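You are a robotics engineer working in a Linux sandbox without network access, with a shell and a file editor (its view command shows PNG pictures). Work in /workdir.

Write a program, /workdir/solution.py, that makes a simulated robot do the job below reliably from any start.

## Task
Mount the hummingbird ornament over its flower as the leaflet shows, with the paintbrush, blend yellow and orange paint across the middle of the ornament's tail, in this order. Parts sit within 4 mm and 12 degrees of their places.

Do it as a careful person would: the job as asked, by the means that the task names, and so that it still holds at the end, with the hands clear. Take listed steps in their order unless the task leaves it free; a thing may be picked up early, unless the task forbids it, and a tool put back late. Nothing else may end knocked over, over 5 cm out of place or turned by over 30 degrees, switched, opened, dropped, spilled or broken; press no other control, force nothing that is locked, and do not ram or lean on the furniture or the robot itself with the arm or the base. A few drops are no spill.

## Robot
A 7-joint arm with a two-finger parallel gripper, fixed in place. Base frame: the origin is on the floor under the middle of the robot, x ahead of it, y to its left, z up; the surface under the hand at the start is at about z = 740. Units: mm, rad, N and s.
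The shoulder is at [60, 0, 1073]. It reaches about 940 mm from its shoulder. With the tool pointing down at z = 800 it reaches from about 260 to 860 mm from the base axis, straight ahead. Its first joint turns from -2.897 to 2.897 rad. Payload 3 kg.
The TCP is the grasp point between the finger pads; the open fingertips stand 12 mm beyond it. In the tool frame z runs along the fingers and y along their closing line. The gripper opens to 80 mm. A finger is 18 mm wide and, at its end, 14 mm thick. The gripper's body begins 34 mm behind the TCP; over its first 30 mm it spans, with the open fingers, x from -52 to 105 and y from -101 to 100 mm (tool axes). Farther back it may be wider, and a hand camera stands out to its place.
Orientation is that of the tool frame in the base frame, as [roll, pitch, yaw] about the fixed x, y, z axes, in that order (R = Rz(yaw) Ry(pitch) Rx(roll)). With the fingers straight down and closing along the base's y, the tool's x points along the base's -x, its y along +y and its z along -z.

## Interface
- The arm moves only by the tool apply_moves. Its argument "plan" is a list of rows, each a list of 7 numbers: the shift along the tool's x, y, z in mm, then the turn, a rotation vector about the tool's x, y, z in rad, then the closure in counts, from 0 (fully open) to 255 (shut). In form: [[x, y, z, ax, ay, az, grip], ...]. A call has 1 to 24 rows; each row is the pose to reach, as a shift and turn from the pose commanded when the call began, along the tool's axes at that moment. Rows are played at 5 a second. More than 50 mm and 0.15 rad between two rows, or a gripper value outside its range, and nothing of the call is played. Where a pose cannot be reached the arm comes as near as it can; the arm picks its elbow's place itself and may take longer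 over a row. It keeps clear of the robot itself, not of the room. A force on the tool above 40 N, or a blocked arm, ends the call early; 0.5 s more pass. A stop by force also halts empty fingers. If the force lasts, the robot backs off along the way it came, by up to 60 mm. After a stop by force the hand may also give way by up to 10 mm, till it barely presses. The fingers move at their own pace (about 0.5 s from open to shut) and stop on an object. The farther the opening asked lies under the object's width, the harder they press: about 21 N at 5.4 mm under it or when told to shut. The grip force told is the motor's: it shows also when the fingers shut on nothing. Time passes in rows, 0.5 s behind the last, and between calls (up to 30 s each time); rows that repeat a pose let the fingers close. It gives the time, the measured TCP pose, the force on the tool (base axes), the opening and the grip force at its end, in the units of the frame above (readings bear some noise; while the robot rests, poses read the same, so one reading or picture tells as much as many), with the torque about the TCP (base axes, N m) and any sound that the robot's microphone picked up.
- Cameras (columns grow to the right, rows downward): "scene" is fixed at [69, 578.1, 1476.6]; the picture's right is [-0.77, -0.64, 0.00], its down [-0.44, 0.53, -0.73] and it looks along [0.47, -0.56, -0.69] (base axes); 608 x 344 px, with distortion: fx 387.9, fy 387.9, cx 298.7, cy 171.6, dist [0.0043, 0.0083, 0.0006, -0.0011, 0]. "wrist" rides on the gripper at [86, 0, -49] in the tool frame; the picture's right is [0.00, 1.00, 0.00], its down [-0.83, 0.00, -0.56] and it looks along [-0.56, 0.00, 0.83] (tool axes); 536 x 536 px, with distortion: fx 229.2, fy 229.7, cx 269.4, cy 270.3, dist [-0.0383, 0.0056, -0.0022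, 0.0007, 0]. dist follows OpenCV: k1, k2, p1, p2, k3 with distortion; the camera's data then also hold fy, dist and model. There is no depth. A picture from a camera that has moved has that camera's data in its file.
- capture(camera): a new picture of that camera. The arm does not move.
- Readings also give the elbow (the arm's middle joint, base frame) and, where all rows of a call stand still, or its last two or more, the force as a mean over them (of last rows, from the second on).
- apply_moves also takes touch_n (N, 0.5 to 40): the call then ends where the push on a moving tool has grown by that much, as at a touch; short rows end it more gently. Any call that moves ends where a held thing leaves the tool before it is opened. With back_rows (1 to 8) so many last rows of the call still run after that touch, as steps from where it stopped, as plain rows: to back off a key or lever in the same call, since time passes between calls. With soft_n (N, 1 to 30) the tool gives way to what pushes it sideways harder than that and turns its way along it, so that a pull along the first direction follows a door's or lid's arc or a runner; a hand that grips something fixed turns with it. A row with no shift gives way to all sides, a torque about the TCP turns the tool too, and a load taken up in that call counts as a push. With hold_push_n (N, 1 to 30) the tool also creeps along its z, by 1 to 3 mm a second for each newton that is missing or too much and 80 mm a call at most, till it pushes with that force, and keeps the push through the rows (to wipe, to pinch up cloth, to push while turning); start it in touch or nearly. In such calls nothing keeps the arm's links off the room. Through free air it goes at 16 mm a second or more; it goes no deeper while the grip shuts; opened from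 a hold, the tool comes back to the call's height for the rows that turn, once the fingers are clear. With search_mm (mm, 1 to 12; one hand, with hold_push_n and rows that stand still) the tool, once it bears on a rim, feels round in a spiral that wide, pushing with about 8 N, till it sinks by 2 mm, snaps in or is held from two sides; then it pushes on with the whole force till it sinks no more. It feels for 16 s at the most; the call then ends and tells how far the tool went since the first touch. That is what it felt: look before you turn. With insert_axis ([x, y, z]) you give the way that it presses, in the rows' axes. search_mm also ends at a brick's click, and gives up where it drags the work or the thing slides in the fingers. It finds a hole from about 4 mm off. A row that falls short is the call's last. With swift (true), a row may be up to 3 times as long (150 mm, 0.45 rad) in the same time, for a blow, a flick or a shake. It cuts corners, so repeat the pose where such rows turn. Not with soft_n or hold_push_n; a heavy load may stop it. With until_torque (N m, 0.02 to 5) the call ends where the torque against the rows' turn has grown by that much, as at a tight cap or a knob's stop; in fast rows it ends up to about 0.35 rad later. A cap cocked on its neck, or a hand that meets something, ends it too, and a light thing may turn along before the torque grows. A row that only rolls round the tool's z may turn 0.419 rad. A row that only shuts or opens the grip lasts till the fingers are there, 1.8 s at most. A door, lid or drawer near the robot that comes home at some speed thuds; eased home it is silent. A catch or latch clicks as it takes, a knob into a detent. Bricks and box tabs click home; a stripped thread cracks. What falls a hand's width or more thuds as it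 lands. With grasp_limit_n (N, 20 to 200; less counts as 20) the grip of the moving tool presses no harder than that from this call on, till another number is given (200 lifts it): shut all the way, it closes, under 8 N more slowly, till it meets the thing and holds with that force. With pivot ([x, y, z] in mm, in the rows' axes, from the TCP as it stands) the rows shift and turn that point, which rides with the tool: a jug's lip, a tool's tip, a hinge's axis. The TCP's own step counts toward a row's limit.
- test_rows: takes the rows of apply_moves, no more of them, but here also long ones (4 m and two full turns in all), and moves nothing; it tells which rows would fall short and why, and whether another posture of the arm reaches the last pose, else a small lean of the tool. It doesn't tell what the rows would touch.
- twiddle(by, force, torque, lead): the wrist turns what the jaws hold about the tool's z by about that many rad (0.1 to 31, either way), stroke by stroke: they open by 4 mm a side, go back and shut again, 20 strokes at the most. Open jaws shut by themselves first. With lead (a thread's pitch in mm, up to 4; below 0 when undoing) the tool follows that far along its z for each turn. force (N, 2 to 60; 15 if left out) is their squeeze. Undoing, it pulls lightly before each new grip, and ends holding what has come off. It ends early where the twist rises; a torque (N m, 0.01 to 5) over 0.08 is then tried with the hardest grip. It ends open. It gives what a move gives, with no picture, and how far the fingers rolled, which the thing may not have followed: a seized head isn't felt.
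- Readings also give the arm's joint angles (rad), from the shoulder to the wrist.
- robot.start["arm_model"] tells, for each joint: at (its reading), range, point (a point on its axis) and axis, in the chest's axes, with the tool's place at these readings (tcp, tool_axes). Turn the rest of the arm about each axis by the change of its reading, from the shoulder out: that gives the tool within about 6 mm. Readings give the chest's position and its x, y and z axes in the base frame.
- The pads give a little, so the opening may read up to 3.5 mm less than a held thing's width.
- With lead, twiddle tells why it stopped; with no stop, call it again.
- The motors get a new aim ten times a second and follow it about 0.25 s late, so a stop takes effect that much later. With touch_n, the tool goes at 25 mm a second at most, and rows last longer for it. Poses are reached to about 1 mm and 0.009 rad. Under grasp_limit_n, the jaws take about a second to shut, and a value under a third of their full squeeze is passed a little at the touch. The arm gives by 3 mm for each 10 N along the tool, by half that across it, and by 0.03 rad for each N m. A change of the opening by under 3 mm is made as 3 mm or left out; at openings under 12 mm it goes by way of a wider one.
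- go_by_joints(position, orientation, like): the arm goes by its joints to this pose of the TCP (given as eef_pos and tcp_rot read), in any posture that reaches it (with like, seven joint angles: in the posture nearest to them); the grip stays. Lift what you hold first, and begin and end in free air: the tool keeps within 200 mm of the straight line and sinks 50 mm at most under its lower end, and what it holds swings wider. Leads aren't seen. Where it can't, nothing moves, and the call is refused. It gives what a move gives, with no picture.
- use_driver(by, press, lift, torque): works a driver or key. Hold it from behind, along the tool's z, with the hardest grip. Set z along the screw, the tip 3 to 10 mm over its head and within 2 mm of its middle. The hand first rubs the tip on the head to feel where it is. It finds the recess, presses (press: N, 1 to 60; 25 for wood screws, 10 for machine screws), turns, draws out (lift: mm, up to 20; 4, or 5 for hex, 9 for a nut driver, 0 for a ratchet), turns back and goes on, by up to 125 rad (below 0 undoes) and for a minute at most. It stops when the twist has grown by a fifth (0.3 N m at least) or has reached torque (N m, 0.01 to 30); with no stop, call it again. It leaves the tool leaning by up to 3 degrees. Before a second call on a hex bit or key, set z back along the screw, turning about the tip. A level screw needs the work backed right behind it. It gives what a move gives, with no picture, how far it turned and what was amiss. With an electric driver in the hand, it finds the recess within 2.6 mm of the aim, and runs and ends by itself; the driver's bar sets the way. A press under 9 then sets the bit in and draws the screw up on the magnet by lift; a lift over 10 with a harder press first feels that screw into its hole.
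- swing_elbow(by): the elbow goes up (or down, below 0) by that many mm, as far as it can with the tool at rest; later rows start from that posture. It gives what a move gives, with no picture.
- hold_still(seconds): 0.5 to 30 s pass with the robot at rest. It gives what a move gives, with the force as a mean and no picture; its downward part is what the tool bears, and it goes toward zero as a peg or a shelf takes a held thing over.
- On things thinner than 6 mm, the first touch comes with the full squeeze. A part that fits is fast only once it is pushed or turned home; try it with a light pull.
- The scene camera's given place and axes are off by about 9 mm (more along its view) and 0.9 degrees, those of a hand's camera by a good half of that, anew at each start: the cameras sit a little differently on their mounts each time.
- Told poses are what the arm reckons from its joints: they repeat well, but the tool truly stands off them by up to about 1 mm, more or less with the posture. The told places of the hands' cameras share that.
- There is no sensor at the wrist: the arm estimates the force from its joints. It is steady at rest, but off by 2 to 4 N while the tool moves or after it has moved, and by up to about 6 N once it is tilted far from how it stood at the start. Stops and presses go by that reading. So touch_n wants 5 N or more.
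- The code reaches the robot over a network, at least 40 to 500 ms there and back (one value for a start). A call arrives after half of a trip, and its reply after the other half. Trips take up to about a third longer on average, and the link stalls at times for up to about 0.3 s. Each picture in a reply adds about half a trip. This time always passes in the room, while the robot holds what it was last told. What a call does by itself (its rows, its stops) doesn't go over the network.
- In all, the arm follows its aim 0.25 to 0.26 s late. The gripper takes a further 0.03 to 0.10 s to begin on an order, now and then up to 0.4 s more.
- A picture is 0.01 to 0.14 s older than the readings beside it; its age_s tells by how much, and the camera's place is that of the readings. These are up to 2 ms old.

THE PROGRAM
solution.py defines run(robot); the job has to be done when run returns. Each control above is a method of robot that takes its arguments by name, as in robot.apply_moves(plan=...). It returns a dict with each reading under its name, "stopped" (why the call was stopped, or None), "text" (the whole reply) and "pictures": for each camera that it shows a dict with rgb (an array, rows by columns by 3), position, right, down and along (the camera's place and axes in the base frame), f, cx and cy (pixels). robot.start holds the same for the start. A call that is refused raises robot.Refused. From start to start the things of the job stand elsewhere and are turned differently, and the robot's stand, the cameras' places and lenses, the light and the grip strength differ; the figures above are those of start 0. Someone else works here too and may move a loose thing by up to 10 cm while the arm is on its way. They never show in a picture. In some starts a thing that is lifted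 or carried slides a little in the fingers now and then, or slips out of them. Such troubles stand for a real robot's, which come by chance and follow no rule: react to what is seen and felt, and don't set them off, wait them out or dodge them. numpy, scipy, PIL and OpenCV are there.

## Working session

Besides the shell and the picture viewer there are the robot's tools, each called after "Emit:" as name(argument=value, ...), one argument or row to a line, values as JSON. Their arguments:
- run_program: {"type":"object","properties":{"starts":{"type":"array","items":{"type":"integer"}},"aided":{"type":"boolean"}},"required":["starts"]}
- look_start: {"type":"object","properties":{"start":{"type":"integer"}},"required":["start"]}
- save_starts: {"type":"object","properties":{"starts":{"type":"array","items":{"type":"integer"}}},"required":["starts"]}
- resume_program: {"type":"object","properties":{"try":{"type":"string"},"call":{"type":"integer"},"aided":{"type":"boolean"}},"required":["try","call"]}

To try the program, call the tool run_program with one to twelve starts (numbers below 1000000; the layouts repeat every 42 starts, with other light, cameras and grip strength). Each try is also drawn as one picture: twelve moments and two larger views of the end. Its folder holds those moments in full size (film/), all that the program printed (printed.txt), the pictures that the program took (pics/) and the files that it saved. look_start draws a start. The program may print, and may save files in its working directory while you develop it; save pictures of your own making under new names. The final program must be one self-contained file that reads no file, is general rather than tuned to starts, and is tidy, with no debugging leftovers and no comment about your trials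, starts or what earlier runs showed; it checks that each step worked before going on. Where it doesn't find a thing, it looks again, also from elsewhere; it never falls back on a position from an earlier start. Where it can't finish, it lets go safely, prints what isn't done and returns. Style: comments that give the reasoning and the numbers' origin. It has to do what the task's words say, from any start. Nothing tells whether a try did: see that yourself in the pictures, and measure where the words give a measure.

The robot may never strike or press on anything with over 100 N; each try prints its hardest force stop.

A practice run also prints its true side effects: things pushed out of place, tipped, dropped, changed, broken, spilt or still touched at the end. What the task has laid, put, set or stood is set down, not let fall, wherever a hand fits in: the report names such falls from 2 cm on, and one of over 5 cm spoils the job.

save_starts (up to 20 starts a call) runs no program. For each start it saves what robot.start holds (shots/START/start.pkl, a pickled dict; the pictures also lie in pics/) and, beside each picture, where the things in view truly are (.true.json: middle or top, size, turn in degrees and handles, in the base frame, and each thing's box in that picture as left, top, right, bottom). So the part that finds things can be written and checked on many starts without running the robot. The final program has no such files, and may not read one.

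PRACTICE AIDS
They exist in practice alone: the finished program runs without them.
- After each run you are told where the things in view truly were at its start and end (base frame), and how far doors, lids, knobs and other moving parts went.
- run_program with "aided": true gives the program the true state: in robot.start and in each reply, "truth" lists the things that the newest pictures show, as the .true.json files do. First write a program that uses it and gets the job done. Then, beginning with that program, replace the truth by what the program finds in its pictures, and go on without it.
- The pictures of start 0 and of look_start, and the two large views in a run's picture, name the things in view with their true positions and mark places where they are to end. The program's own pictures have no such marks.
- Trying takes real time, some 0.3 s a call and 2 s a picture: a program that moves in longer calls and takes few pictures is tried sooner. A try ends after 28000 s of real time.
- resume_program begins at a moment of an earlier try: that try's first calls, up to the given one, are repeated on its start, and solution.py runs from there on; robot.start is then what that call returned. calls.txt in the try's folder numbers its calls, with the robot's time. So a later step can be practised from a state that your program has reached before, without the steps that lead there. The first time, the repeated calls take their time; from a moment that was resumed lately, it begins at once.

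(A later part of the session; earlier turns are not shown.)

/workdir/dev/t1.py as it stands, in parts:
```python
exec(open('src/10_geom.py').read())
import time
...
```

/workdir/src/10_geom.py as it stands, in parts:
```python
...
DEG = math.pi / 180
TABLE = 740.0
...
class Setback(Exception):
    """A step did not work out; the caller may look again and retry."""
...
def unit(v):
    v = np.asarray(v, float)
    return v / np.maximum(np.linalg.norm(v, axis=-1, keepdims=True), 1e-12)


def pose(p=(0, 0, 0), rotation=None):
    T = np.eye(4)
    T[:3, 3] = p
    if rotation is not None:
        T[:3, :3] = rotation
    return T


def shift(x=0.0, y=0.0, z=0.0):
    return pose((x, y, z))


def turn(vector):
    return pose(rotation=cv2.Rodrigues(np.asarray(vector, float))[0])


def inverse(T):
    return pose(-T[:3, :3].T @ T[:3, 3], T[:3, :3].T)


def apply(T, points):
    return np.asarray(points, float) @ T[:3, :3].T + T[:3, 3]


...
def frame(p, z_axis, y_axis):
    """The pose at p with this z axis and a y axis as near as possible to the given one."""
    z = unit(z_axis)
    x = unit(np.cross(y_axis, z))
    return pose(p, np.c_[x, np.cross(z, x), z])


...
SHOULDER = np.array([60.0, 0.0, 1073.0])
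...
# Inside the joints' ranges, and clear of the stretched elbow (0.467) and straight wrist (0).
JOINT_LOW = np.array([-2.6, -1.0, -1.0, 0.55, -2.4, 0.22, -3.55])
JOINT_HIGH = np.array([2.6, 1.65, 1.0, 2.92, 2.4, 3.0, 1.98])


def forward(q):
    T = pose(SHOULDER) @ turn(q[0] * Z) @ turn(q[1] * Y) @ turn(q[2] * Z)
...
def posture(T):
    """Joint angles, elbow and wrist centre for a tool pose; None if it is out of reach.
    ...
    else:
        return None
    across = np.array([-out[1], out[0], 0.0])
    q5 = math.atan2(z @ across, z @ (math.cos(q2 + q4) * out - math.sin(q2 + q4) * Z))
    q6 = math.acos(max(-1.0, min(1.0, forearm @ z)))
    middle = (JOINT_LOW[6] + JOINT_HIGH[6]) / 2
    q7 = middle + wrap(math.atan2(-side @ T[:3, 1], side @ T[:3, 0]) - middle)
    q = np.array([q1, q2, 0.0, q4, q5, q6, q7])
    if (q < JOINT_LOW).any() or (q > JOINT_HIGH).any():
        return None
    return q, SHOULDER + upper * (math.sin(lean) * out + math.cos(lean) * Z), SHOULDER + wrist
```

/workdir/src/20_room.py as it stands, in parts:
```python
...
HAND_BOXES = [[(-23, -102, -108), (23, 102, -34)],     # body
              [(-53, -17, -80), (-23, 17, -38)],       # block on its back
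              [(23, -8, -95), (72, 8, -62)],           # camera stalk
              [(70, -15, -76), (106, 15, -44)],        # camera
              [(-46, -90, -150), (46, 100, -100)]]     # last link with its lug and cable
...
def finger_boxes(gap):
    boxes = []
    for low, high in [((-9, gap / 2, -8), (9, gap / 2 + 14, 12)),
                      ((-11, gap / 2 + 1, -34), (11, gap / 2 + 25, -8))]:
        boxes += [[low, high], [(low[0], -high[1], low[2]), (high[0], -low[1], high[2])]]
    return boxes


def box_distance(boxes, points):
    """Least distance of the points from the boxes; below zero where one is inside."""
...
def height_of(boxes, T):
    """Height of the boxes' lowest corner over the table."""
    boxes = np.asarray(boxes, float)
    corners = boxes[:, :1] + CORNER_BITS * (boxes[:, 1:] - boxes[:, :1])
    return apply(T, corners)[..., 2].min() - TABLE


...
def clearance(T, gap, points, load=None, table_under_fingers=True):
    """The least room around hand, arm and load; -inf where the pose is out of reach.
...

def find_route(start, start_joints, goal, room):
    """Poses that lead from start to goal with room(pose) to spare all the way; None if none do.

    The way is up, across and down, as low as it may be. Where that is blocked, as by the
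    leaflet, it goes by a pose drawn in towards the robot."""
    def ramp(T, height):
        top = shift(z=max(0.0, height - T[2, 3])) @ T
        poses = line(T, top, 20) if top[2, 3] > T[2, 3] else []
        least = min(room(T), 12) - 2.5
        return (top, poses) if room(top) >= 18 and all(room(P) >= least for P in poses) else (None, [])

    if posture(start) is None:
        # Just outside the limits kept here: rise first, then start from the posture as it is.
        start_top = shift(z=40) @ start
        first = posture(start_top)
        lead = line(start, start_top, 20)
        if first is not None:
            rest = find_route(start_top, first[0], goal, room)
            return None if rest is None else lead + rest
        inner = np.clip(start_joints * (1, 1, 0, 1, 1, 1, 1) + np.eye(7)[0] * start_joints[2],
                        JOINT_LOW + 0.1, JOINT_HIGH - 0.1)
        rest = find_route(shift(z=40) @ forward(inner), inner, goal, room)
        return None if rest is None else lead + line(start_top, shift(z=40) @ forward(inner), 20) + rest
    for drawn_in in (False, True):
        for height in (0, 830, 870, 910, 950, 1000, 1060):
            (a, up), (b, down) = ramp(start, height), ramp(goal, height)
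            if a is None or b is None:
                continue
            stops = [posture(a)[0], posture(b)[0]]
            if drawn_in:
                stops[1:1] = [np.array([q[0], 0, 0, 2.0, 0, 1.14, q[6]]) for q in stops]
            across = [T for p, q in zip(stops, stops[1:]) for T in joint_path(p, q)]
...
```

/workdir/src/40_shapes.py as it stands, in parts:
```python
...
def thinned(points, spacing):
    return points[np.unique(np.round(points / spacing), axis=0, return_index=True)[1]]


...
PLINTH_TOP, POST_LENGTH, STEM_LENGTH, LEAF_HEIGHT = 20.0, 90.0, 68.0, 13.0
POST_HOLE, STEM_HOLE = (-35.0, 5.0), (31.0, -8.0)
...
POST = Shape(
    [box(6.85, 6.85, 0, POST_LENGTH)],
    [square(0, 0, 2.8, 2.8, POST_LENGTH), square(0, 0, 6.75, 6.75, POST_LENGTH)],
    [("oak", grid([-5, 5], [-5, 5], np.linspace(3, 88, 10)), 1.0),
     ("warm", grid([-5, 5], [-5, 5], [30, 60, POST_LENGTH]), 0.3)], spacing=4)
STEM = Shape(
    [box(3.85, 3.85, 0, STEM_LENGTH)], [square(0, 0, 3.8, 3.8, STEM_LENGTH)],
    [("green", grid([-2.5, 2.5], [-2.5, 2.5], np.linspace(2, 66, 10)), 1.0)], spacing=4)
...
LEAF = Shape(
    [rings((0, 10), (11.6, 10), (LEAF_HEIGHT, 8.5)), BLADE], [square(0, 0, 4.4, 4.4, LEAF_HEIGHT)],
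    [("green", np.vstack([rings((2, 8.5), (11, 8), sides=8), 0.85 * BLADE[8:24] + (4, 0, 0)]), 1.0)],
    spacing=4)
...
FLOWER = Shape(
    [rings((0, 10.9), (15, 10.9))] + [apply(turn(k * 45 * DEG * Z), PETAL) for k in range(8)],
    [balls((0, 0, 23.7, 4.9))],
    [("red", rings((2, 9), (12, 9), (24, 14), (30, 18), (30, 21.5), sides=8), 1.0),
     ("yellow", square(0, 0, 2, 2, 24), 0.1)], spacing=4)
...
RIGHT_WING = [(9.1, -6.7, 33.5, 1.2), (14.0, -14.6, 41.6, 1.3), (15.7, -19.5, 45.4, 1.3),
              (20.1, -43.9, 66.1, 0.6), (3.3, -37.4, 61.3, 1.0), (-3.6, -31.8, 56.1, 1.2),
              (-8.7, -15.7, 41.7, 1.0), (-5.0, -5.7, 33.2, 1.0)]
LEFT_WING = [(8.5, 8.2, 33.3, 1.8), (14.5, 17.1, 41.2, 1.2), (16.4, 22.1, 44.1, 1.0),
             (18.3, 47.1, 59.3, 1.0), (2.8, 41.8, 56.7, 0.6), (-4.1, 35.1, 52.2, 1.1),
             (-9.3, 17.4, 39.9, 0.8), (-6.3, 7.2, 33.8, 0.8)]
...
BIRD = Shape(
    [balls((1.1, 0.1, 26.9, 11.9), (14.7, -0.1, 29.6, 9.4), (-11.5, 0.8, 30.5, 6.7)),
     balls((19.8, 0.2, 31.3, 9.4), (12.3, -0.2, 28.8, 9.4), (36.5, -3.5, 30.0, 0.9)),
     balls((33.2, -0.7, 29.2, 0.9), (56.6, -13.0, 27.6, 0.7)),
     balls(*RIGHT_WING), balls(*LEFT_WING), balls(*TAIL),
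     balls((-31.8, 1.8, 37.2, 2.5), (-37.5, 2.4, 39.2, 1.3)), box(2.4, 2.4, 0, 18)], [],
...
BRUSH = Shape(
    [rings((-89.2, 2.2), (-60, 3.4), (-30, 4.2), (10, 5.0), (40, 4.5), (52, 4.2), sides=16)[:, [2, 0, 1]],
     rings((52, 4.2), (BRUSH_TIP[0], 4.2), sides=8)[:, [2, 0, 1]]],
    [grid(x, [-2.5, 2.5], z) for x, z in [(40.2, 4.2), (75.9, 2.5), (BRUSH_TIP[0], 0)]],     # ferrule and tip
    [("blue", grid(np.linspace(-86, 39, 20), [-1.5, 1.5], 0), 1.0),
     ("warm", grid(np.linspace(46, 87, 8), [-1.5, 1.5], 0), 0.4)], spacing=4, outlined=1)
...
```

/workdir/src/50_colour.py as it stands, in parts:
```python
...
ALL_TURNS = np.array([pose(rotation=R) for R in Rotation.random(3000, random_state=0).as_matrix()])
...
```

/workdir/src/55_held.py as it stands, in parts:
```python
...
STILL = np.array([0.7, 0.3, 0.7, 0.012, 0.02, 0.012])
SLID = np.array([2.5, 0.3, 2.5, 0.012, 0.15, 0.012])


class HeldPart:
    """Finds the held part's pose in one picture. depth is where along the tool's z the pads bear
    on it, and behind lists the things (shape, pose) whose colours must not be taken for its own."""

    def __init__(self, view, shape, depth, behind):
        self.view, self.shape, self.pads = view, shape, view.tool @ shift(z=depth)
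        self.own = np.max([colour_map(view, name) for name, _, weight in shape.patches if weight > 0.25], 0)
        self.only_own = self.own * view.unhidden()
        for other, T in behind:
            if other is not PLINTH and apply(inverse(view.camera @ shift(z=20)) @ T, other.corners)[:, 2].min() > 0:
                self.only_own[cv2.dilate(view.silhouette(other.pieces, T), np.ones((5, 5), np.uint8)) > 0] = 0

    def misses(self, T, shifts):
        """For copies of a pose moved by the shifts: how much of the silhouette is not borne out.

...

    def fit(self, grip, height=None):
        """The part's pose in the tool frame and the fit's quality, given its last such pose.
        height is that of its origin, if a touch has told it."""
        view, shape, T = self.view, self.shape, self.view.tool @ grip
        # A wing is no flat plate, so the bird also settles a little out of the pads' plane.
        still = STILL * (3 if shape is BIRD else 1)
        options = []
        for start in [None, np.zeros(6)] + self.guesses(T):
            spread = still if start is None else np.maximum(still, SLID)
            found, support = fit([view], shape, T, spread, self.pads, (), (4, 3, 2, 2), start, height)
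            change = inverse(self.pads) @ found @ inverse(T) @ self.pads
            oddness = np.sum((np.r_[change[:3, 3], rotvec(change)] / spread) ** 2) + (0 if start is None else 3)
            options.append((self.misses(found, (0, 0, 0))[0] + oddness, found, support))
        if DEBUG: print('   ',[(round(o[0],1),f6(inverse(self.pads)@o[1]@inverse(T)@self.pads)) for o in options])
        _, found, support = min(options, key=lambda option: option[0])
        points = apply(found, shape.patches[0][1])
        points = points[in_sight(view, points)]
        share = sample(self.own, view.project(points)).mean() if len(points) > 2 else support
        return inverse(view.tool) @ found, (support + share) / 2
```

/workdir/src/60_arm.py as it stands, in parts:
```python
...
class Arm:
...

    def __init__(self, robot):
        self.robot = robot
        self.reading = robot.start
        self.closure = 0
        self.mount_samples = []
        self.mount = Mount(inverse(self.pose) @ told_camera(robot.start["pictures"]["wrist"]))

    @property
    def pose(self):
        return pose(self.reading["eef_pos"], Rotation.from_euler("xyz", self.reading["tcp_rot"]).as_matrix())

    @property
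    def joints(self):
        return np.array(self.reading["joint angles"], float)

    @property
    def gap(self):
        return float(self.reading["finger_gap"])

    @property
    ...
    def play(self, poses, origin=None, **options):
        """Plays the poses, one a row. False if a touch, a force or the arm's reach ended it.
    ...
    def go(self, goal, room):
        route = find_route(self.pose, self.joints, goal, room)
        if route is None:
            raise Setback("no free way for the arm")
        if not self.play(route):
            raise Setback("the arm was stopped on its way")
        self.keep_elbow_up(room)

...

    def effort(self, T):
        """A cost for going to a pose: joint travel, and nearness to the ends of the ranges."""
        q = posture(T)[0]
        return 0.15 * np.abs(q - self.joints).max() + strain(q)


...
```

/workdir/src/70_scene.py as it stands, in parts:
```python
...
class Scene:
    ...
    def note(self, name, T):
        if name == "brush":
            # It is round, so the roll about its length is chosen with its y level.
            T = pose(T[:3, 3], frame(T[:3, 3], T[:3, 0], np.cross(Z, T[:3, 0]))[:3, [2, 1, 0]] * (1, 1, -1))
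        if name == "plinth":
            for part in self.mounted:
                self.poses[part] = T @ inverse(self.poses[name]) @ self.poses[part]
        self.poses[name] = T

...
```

View /workdir/dev/a.png

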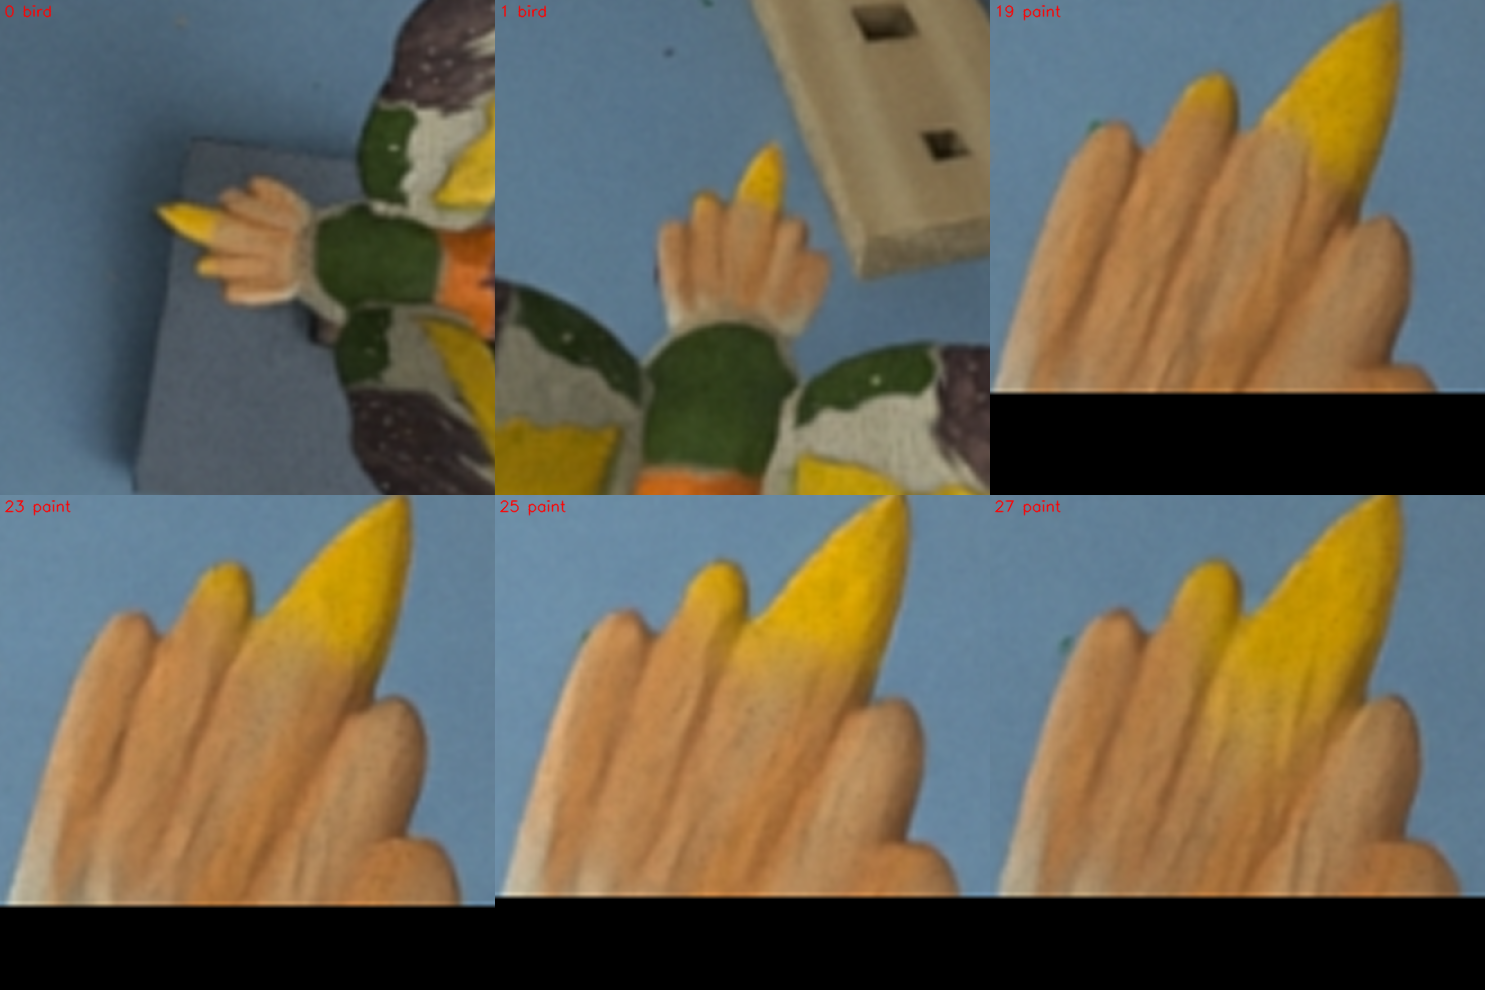

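```bash
cd /workdir && python3 - <<'EOF'
import re
def sub(path, old, new, count=1):
    s=open(path).read(); assert old in s, (path, old[:60]); open(path,'w').write(s.replace(old,new,count))
# --- geometry: a little slack for poses that are only passed through
sub('src/10_geom.py','''JOINT_LOW = np.array([-2.6, -1.0, -1.0, 0.55, -2.4, 0.22, -3.55])
JOINT_HIGH = np.array([2.6, 1.65, 1.0, 2.92, 2.4, 3.0, 1.98])
''','''JOINT_LOW = np.array([-2.6, -1.0, -1.0, 0.55, -2.4, 0.22, -3.55])
JOINT_HIGH = np.array([2.6, 1.65, 1.0, 2.92, 2.4, 3.0, 1.98])
# Work is planned within those limits; corrections and routes may pass them by this much.
JOINT_SLACK = np.array([0.1, 0.1, 0.1, 0.05, 0.1, 0.1, 0.08])
''')
sub('src/10_geom.py','''    if (q < JOINT_LOW).any() or (q > JOINT_HIGH).any():
        return None
    return q, SHOULDER + upper * (math.sin(lean) * out + math.cos(lean) * Z), SHOULDER + wrist
''','''    if (q < JOINT_LOW - JOINT_SLACK).any() or (q > JOINT_HIGH + JOINT_SLACK).any():
        return None
    return q, SHOULDER + upper * (math.sin(lean) * out + math.cos(lean) * Z), SHOULDER + wrist


def strain(T):
    """Grows from zero as a pose nears a joint's end, the stretched elbow or a straight wrist."""
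    found = posture(T)
    if found is None:
        return math.inf
    q = found[0]
    margin = np.minimum(q - JOINT_LOW, JOINT_HIGH - q)
    return float(np.sum(np.maximum(0, 1 - margin / 0.35) ** 2) + 0.2 * max(0.0, abs(q[4]) - 0.8)
                 + 10 * (margin < 0).any())
''')
s=open('src/20_room.py').read()
a=s.index("    if posture(start) is None:\n        # Just"); b=s.index("    for drawn_in in")
s=s[:a]+s[b:]
s=s.replace("def find_route(start, start_joints, goal, room):","def find_route(start, goal, room):")
open('src/20_room.py','w').write(s)

s=open('src/60_arm.py').read()
s=s[:s.index("\n    def effort(")]
s=s.replace('''    @property
    def joints(self):
        return np.array(self.reading["joint angles"], float)

''','')
s=s.replace('''        route = find_route(self.pose, self.joints, goal, room)
        if route is None:
            raise Setback("no free way for the arm")
        if not self.play(route):
''','''        route = find_route(self.pose, goal, room)
        if route is None:
            raise Setback("no free way for the arm")
        if not self.play(route):
''')
open('src/60_arm.py','w').write(s)

s=open('src/55_held.py').read()
s=s.replace('''    """Finds the held part's pose in one picture. depth is where along the tool's z the pads bear
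    on it, and behind lists the things (shape, pose) whose colours must not be taken for its own."""

    def __init__(self, view, shape, depth, behind):
        self.view, self.shape, self.pads = view, shape, view.tool @ shift(z=depth)
''','''    """Finds the held part's pose in one picture. grip is its last known pose in the tool frame;
    behind lists the things (shape, pose) whose colours must not be taken for its own."""

    def __init__(self, view, shape, grip, behind):
        self.view, self.shape, self.before = view, shape, view.tool @ grip
        local = apply(grip, shape.cloud) * (1, 0, 1)
        pinched = local[(np.abs(local - 2 * Z) < 10).all(1)]
        self.pads = view.tool @ pose(pinched.mean(0) if len(pinched) else 2 * Z)
''')
s=s.replace('''    def fit(self, grip, height=None):
        """The part's pose in the tool frame and the fit's quality, given its last such pose.
        height is that of its origin, if a touch has told it."""
        view, shape, T = self.view, self.shape, self.view.tool @ grip
''','''    def fit(self, height=None):
        """The part's pose in the tool frame, and the fit's quality. height is that of the part's
        origin, if a touch has told it."""
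        view, shape, T = self.view, self.shape, self.before
''')
s=s.replace("(0 if start is None else 3)","(0 if start is None else SLIDE_COST)")
s=s.replace('''SLID = np.array([2.5, 0.3, 2.5, 0.012, 0.15, 0.012])
''','''SLID = np.array([2.5, 0.3, 2.5, 0.012, 0.15, 0.012])
SLIDE_COST = 4.5      # a slide has to explain this many more points of the silhouette
''')
s=re.sub(r"        if DEBUG: .*\n","",s)
open('src/55_held.py','w').write(s)

sub('src/70_scene.py','''        if name == "plinth":
            for part in self.mounted:''','''        if name == "plinth" and self.mounted:
            # With its holes filled it looks the same both ways round; nobody turns it that far.
            if T[:3, 0] @ self.poses[name][:3, 0] < 0:
                T = T @ turn(math.pi * Z)
            for part in self.mounted:''')
EOF
cat > src/72_grasps.py <<'EOF'


# ---------------------------------------------------------------------------------------------
# How each part may be held, and where it goes
# ---------------------------------------------------------------------------------------------

Grasp = collections.namedtuple("Grasp", "tool width opening cost")      # tool: in the part's frame
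APPROACH = 45.0     # the hand comes in, and leaves, along its fingers over this length
GRIP_FORCE = 25.0   # more than the jaws give; asking for a limit makes them close gently


def grasps_at(shape, centre, closing, width, cost=0.0, depths=(0, 4), depth_cost=0.04):
    """All ways to pinch a shape at one spot: from all round the closing line, with the camera
    on either side, and with the spot some depths out from the TCP towards the fingertips."""
    found = []
    opening = max(width + 12, 18)
    fingers = finger_boxes(opening) + finger_boxes(width + 6)
    start = np.cross(closing, X if abs(unit(closing)[0]) < 0.7 else Y)
    for side, roll, depth in itertools.product((1, -1), range(0, 360, 10), depths):
        tool = frame(centre, start, side * np.asarray(closing)) @ turn(roll * DEG * Y) @ shift(z=-depth)
        points = apply(inverse(tool), shape.cloud)
        if (box_distance(HAND_BOXES, points) > 3 and box_distance(fingers, points) > 0.5
                and all(box_distance(fingers[:4], points + back * Z) > 1 for back in (12, 24, 36))):
            found.append(Grasp(tool, width, opening, cost + depth_cost * (depth - depths[0])))
    return found


def wing_grasps(wing):
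    points = np.array(wing)[:, :3]
    normal = np.linalg.svd(points - points.mean(0))[2][2]
    # Near the root, where the wing is broad and the bird's weight has little lever.
    spots = [(1 - out) * points[[1, 6]].mean(0) + out * points[[3, 4, 5]].mean(0) for out in (0.35, 0.55)]
    return [g for k, spot in enumerate(spots) for g in grasps_at(BIRD, spot, normal, 3, 0.1 * k)]


def brush_grasps():
    """The bristles are on the camera's side. Only the handle's line of contact with the pads
    keeps the brush from pivoting, so it should be long."""
    found, along = [], np.linspace(-15, 15, 61)[:, None] * X
    for x, lean, depth in itertools.product((10, 22, -2, -14), (0, 10, 20, 30), np.arange(3, 12.5, 1.0)):
        tool = shift(x) @ turn((math.pi - lean * DEG) * Y) @ turn(math.pi * Z) @ shift(z=-depth)
        contact = apply(inverse(tool), along + x * X)
        length = 0.5 * np.sum((np.abs(contact[:, 0]) < 9) & (contact[:, 2] < 11))
        if length > 8:
            found.append(Grasp(tool, 10, 20, abs(x - 10) / 80 + (19 - length) / 20 + 0.04 * depth))
    return found


@functools.cache
def grasps_of(shape):
    """Post and stem are held low, where a knock on the foot has little lever. The widths are
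    the openings read when holding each part."""
    level = [np.array([math.cos(a), math.sin(a), 0]) for a in np.arange(8) * math.pi / 8]
    if shape is POST:
        return [g for d in (X, Y) for z, cost in [(62, 0), (78, 0.2)]
                for g in grasps_at(shape, z * Z, d, 14, cost, (0, 7))]
    if shape is STEM:
        return [g for d in (X, Y) for z, cost in [(40, 0), (28, 0), (54, 0.3), (14, 0.3)]
                for g in grasps_at(shape, z * Z, d, 8, cost, (0, 7))]
    if shape is LEAF:
        # Along the leaf, one finger stands over the blade, which then cannot droop.
        return (grasps_at(shape, 8 * Z, Y, 16, 0.1, (5.5, 7.5, 9.5), 0.15)
                + grasps_at(shape, 9 * Z, X, 16, 0, (8, 9.5, 11), 0.15))
    if shape is FLOWER:
        return ([g for d in level[1::2] for g in grasps_at(shape, 27 * Z, d, 42, 0, (0, 3))]
                + [g for d in level for g in grasps_at(shape, 6 * Z, d, 20, 0.5, (6, 9))])
    if shape is BIRD:
        return wing_grasps(RIGHT_WING) + wing_grasps(LEFT_WING) + grasps_at(shape, (20, 0, 31), Y, 19, 0.3, (3, 6))
    return brush_grasps()


def fits_over_table(T, grasp):
    return T[2, 2] < 0.1 and height_of(HAND_BOXES, T) > 4 and height_of(finger_boxes(grasp.opening), T) > 0.7


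def pose_cost(T, grasp, points, margin=2.0):
    """The cost of gripping or letting go at this tool pose; inf if the hand cannot."""
    if not fits_over_table(T, grasp) or posture(shift(z=60) @ T) is None:
        return math.inf
    least, worst = math.inf, 0.0
    for back in (0, 15, 30, APPROACH):
        there = T @ shift(z=-back)
        room = clearance(there, grasp.opening, points, table_under_fingers=False)
        if room < margin + 2 * (back == APPROACH):
            return math.inf
        least, worst = min(least, room), max(worst, strain(there))
    return worst + 0.5 * math.acos(-T[2, 2]) ** 2 + 0.06 * max(0.0, 7 - least)


# holder: what it goes into or onto. place: its seat in the holder's frame, as the leaflet shows.
# travel: how far it slides from the first contact to the seat. turns: what leaves it the same.
Seat = collections.namedtuple("Seat", "holder place travel turns")
HOLE_DEPTH, FLOWER_SOCKET, POST_SOCKET = 16.0, 10.0, 16.0
QUARTERS = [turn(k * 90 * DEG * Z) for k in range(4)]
END_OVER_END = shift(z=STEM_LENGTH) @ turn(math.pi * X)
SEATS = {
    "post": Seat("plinth", shift(*POST_HOLE, PLINTH_TOP - HOLE_DEPTH), HOLE_DEPTH, QUARTERS),
    "stem": Seat("plinth", shift(*STEM_HOLE, PLINTH_TOP - HOLE_DEPTH), HOLE_DEPTH,
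                 QUARTERS + [T @ END_OVER_END for T in QUARTERS]),
    "lower leaf": Seat("stem", shift(z=HOLE_DEPTH), STEM_LENGTH - HOLE_DEPTH, [np.eye(4)]),
    "upper leaf": Seat("stem", shift(z=HOLE_DEPTH + LEAF_HEIGHT) @ turn(-90 * DEG * Z),
                       STEM_LENGTH - HOLE_DEPTH - LEAF_HEIGHT, [np.eye(4)]),
    "flower": Seat("stem", shift(z=STEM_LENGTH - FLOWER_SOCKET), FLOWER_SOCKET,
                   [turn(k * 45 * DEG * Z) for k in range(8)]),
    "bird": Seat("post", shift(z=POST_LENGTH - POST_SOCKET), POST_SOCKET, [np.eye(4)]),
}


# ---------------------------------------------------------------------------------------------
# How a part comes to rest when it is let go on the table. A direction is the one of its own
# that points down; it rolls to whichever neighbouring direction has its centre of mass lower.
# ---------------------------------------------------------------------------------------------

Stance = collections.namedtuple("Stance", "pose fall rest")     # rest: the pose that it rolls to


def standing_on(shape, down):
    """The pose over the table's origin with this direction down and the lowest point on the top."""
    T = inverse(frame((0, 0, 0), -np.asarray(down), Y if abs(down[1]) < 0.9 else X))
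    T[:3, 3] = -T[:3, :3] @ shape.middle * (1, 1, 0) + (TABLE + (shape.corners @ down).max()) * Z
    return T


@functools.cache
def stances_of(shape):
    volumes = [ConvexHull(piece).volume for piece in shape.pieces]
    centre = np.average([(piece.min(0) + piece.max(0)) / 2 for piece in shape.pieces], 0, volumes)
    loose = thinned(ALL_TURNS[:, 2, :3], 0.25)
    downs = np.vstack([loose, ConvexHull(shape.corners).equations[:, :3]])
    heights = ((shape.corners - centre) @ downs.T).max(0)
    # Steps of 25 degrees also roll it out of stances that a nudge would upset.
    lower = np.where(downs @ downs.T > math.cos(25 * DEG), heights, math.inf).argmin(1)
    rests = lower
    for _ in range(12):
        rests = lower[rests]
    return [Stance(standing_on(shape, downs[k]), heights[k] - heights[rests[k]], standing_on(shape, downs[rests[k]]))
            for k in np.union1d(rests, range(len(loose))) if heights[k] - heights[rests[k]] < 10]
EOF
cat > dev/g1.py <<'EOF'
exec(open('/workdir/dev/ld.py').read())
for n,sh in [('post',POST),('stem',STEM),('leaf',LEAF),('flower',FLOWER),('bird',BIRD),('brush',BRUSH)]:
    t0=time.time(); g=grasps_of(sh); t1=time.time(); st=stances_of(sh)
    print(n,len(g),round(t1-t0,1),len(st),round(time.time()-t1,1),[ (round(math.acos(np.clip(s.pose[2,2],-1,1))/DEG),(-s.pose[2,:3]).round(1).tolist(),sum(np.allclose(o.rest,s.pose) for o in st)) for s in st if s.fall==0][:14])
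print([(g.tool[:3,3].round(1).tolist(),g.tool[:3,1].round().tolist(),round(g.cost,2)) for g in grasps_of(LEAF) if abs(g.tool[0,1])>0.9 and g.tool[2,2]<-0.9])
EOF
python3 dev/g1.py
```

```text
post 408 0.3 63 0.0 [(87, [-0.5, -0.9, -0.0], 10), (89, [-0.6, 0.8, -0.0], 11), (88, [0.5, 0.9, -0.0], 4), (90, [-0.0, 1.0, 0.0], 8), (90, [-1.0, 0.0, -0.0], 10), (90, [1.0, 0.0, 0.0], 10), (90, [0.0, -1.0, 0.0], 10)]
stem 896 0.4 89 0.0 [(87, [-0.5, -0.9, -0.0], 13), (89, [-0.6, 0.8, -0.0], 15), (88, [0.5, 0.9, -0.0], 8), (90, [-0.0, 1.0, 0.0], 8), (90, [-1.0, 0.0, -0.0], 11), (90, [1.0, 0.0, 0.0], 15), (90, [0.0, -1.0, 0.0], 19)]
leaf 183 0.1 151 0.0 [(59, [-0.1, -0.9, -0.5], 9), (167, [0.2, 0.0, 1.0], 53), (90, [-0.2, 1.0, 0.0], 33), (90, [-0.2, -1.0, 0.0], 29), (0, [0.0, 0.0, -1.0], 27)]
flower 1312 1.2 225 0.0 [(180, [-0.0, -0.0, 1.0], 26), (71, [-0.4, -0.9, -0.3], 21), (71, [0.4, -0.9, -0.3], 25), (71, [-0.9, -0.4, -0.3], 23), (71, [-0.9, 0.4, -0.3], 24), (71, [0.9, -0.4, -0.3], 18), (71, [0.9, 0.4, -0.3], 24), (71, [0.4, 0.9, -0.3], 22), (0, [0.0, -0.0, -1.0], 21), (71, [-0.4, 0.9, -0.3], 21)]
bird 287 0.5 74 0.0 [(56, [-0.2, 0.8, -0.6], 14), (136, [0.7, 0.1, 0.7], 11), (61, [-0.2, -0.9, -0.5], 25), (52, [0.5, 0.6, -0.6], 14), (154, [-0.4, 0.1, 0.9], 10)]
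brush 141 0.0 36 0.0 [(56, [-0.0, -0.8, -0.6], 9), (11, [-0.0, -0.2, -1.0], 17), (169, [-0.0, 0.2, 1.0], 10)]
[([0.0, 3.8, 19.3], [1.0, 0.0, 0.0], 0.45), ([0.0, 1.6, 18.4], [1.0, 0.0, 0.0], 0.22), ([0.0, 1.9, 19.8], [1.0, 0.0, 0.0], 0.45), ([0.0, 0.0, 17.0], [1.0, 0.0, 0.0], 0.0), ([0.0, 0.0, 18.5], [1.0, 0.0, 0.0], 0.22), ([0.0, 0.0, 20.0], [1.0, 0.0, 0.0], 0.45), ([0.0, -1.6, 18.4], [1.0, 0.0, 0.0], 0.22), ([0.0, -1.9, 19.8], [1.0, 0.0, 0.0], 0.45), ([0.0, -3.2, 17.9], [1.0, 0.0, 0.0], 0.22), ([0.0, -3.8, 19.3], [1.0, 0.0, 0.0], 0.45), ([0.0, -3.2, 17.9], [-1.0, 0.0, 0.0], 0.22), ([0.0, -3.8, 19.3], [-1.0, 0.0, 0.0], 0.45), ([0.0, -1.6, 18.4], [-1.0, 0.0, 0.0], 0.22), ([0.0, -1.9, 19.8], [-1.0, 0.0, 0.0], 0.45), ([0.0, -0.0, 17.0], [-1.0, 0.0, 0.0], 0.0), ([0.0, -0.0, 18.5], [-1.0, 0.0, 0.0], 0.22), ([0.0, -0.0, 20.0], [-1.0, 0.0, 0.0], 0.45), ([0.0, 1.6, 18.4], [-1.0, 0.0, 0.0], 0.22), ([0.0, 1.9, 19.8], [-1.0, 0.0, 0.0], 0.45), ([0.0, 3.8, 19.3], [-1.0, 0.0, 0.0], 0.45)]
```

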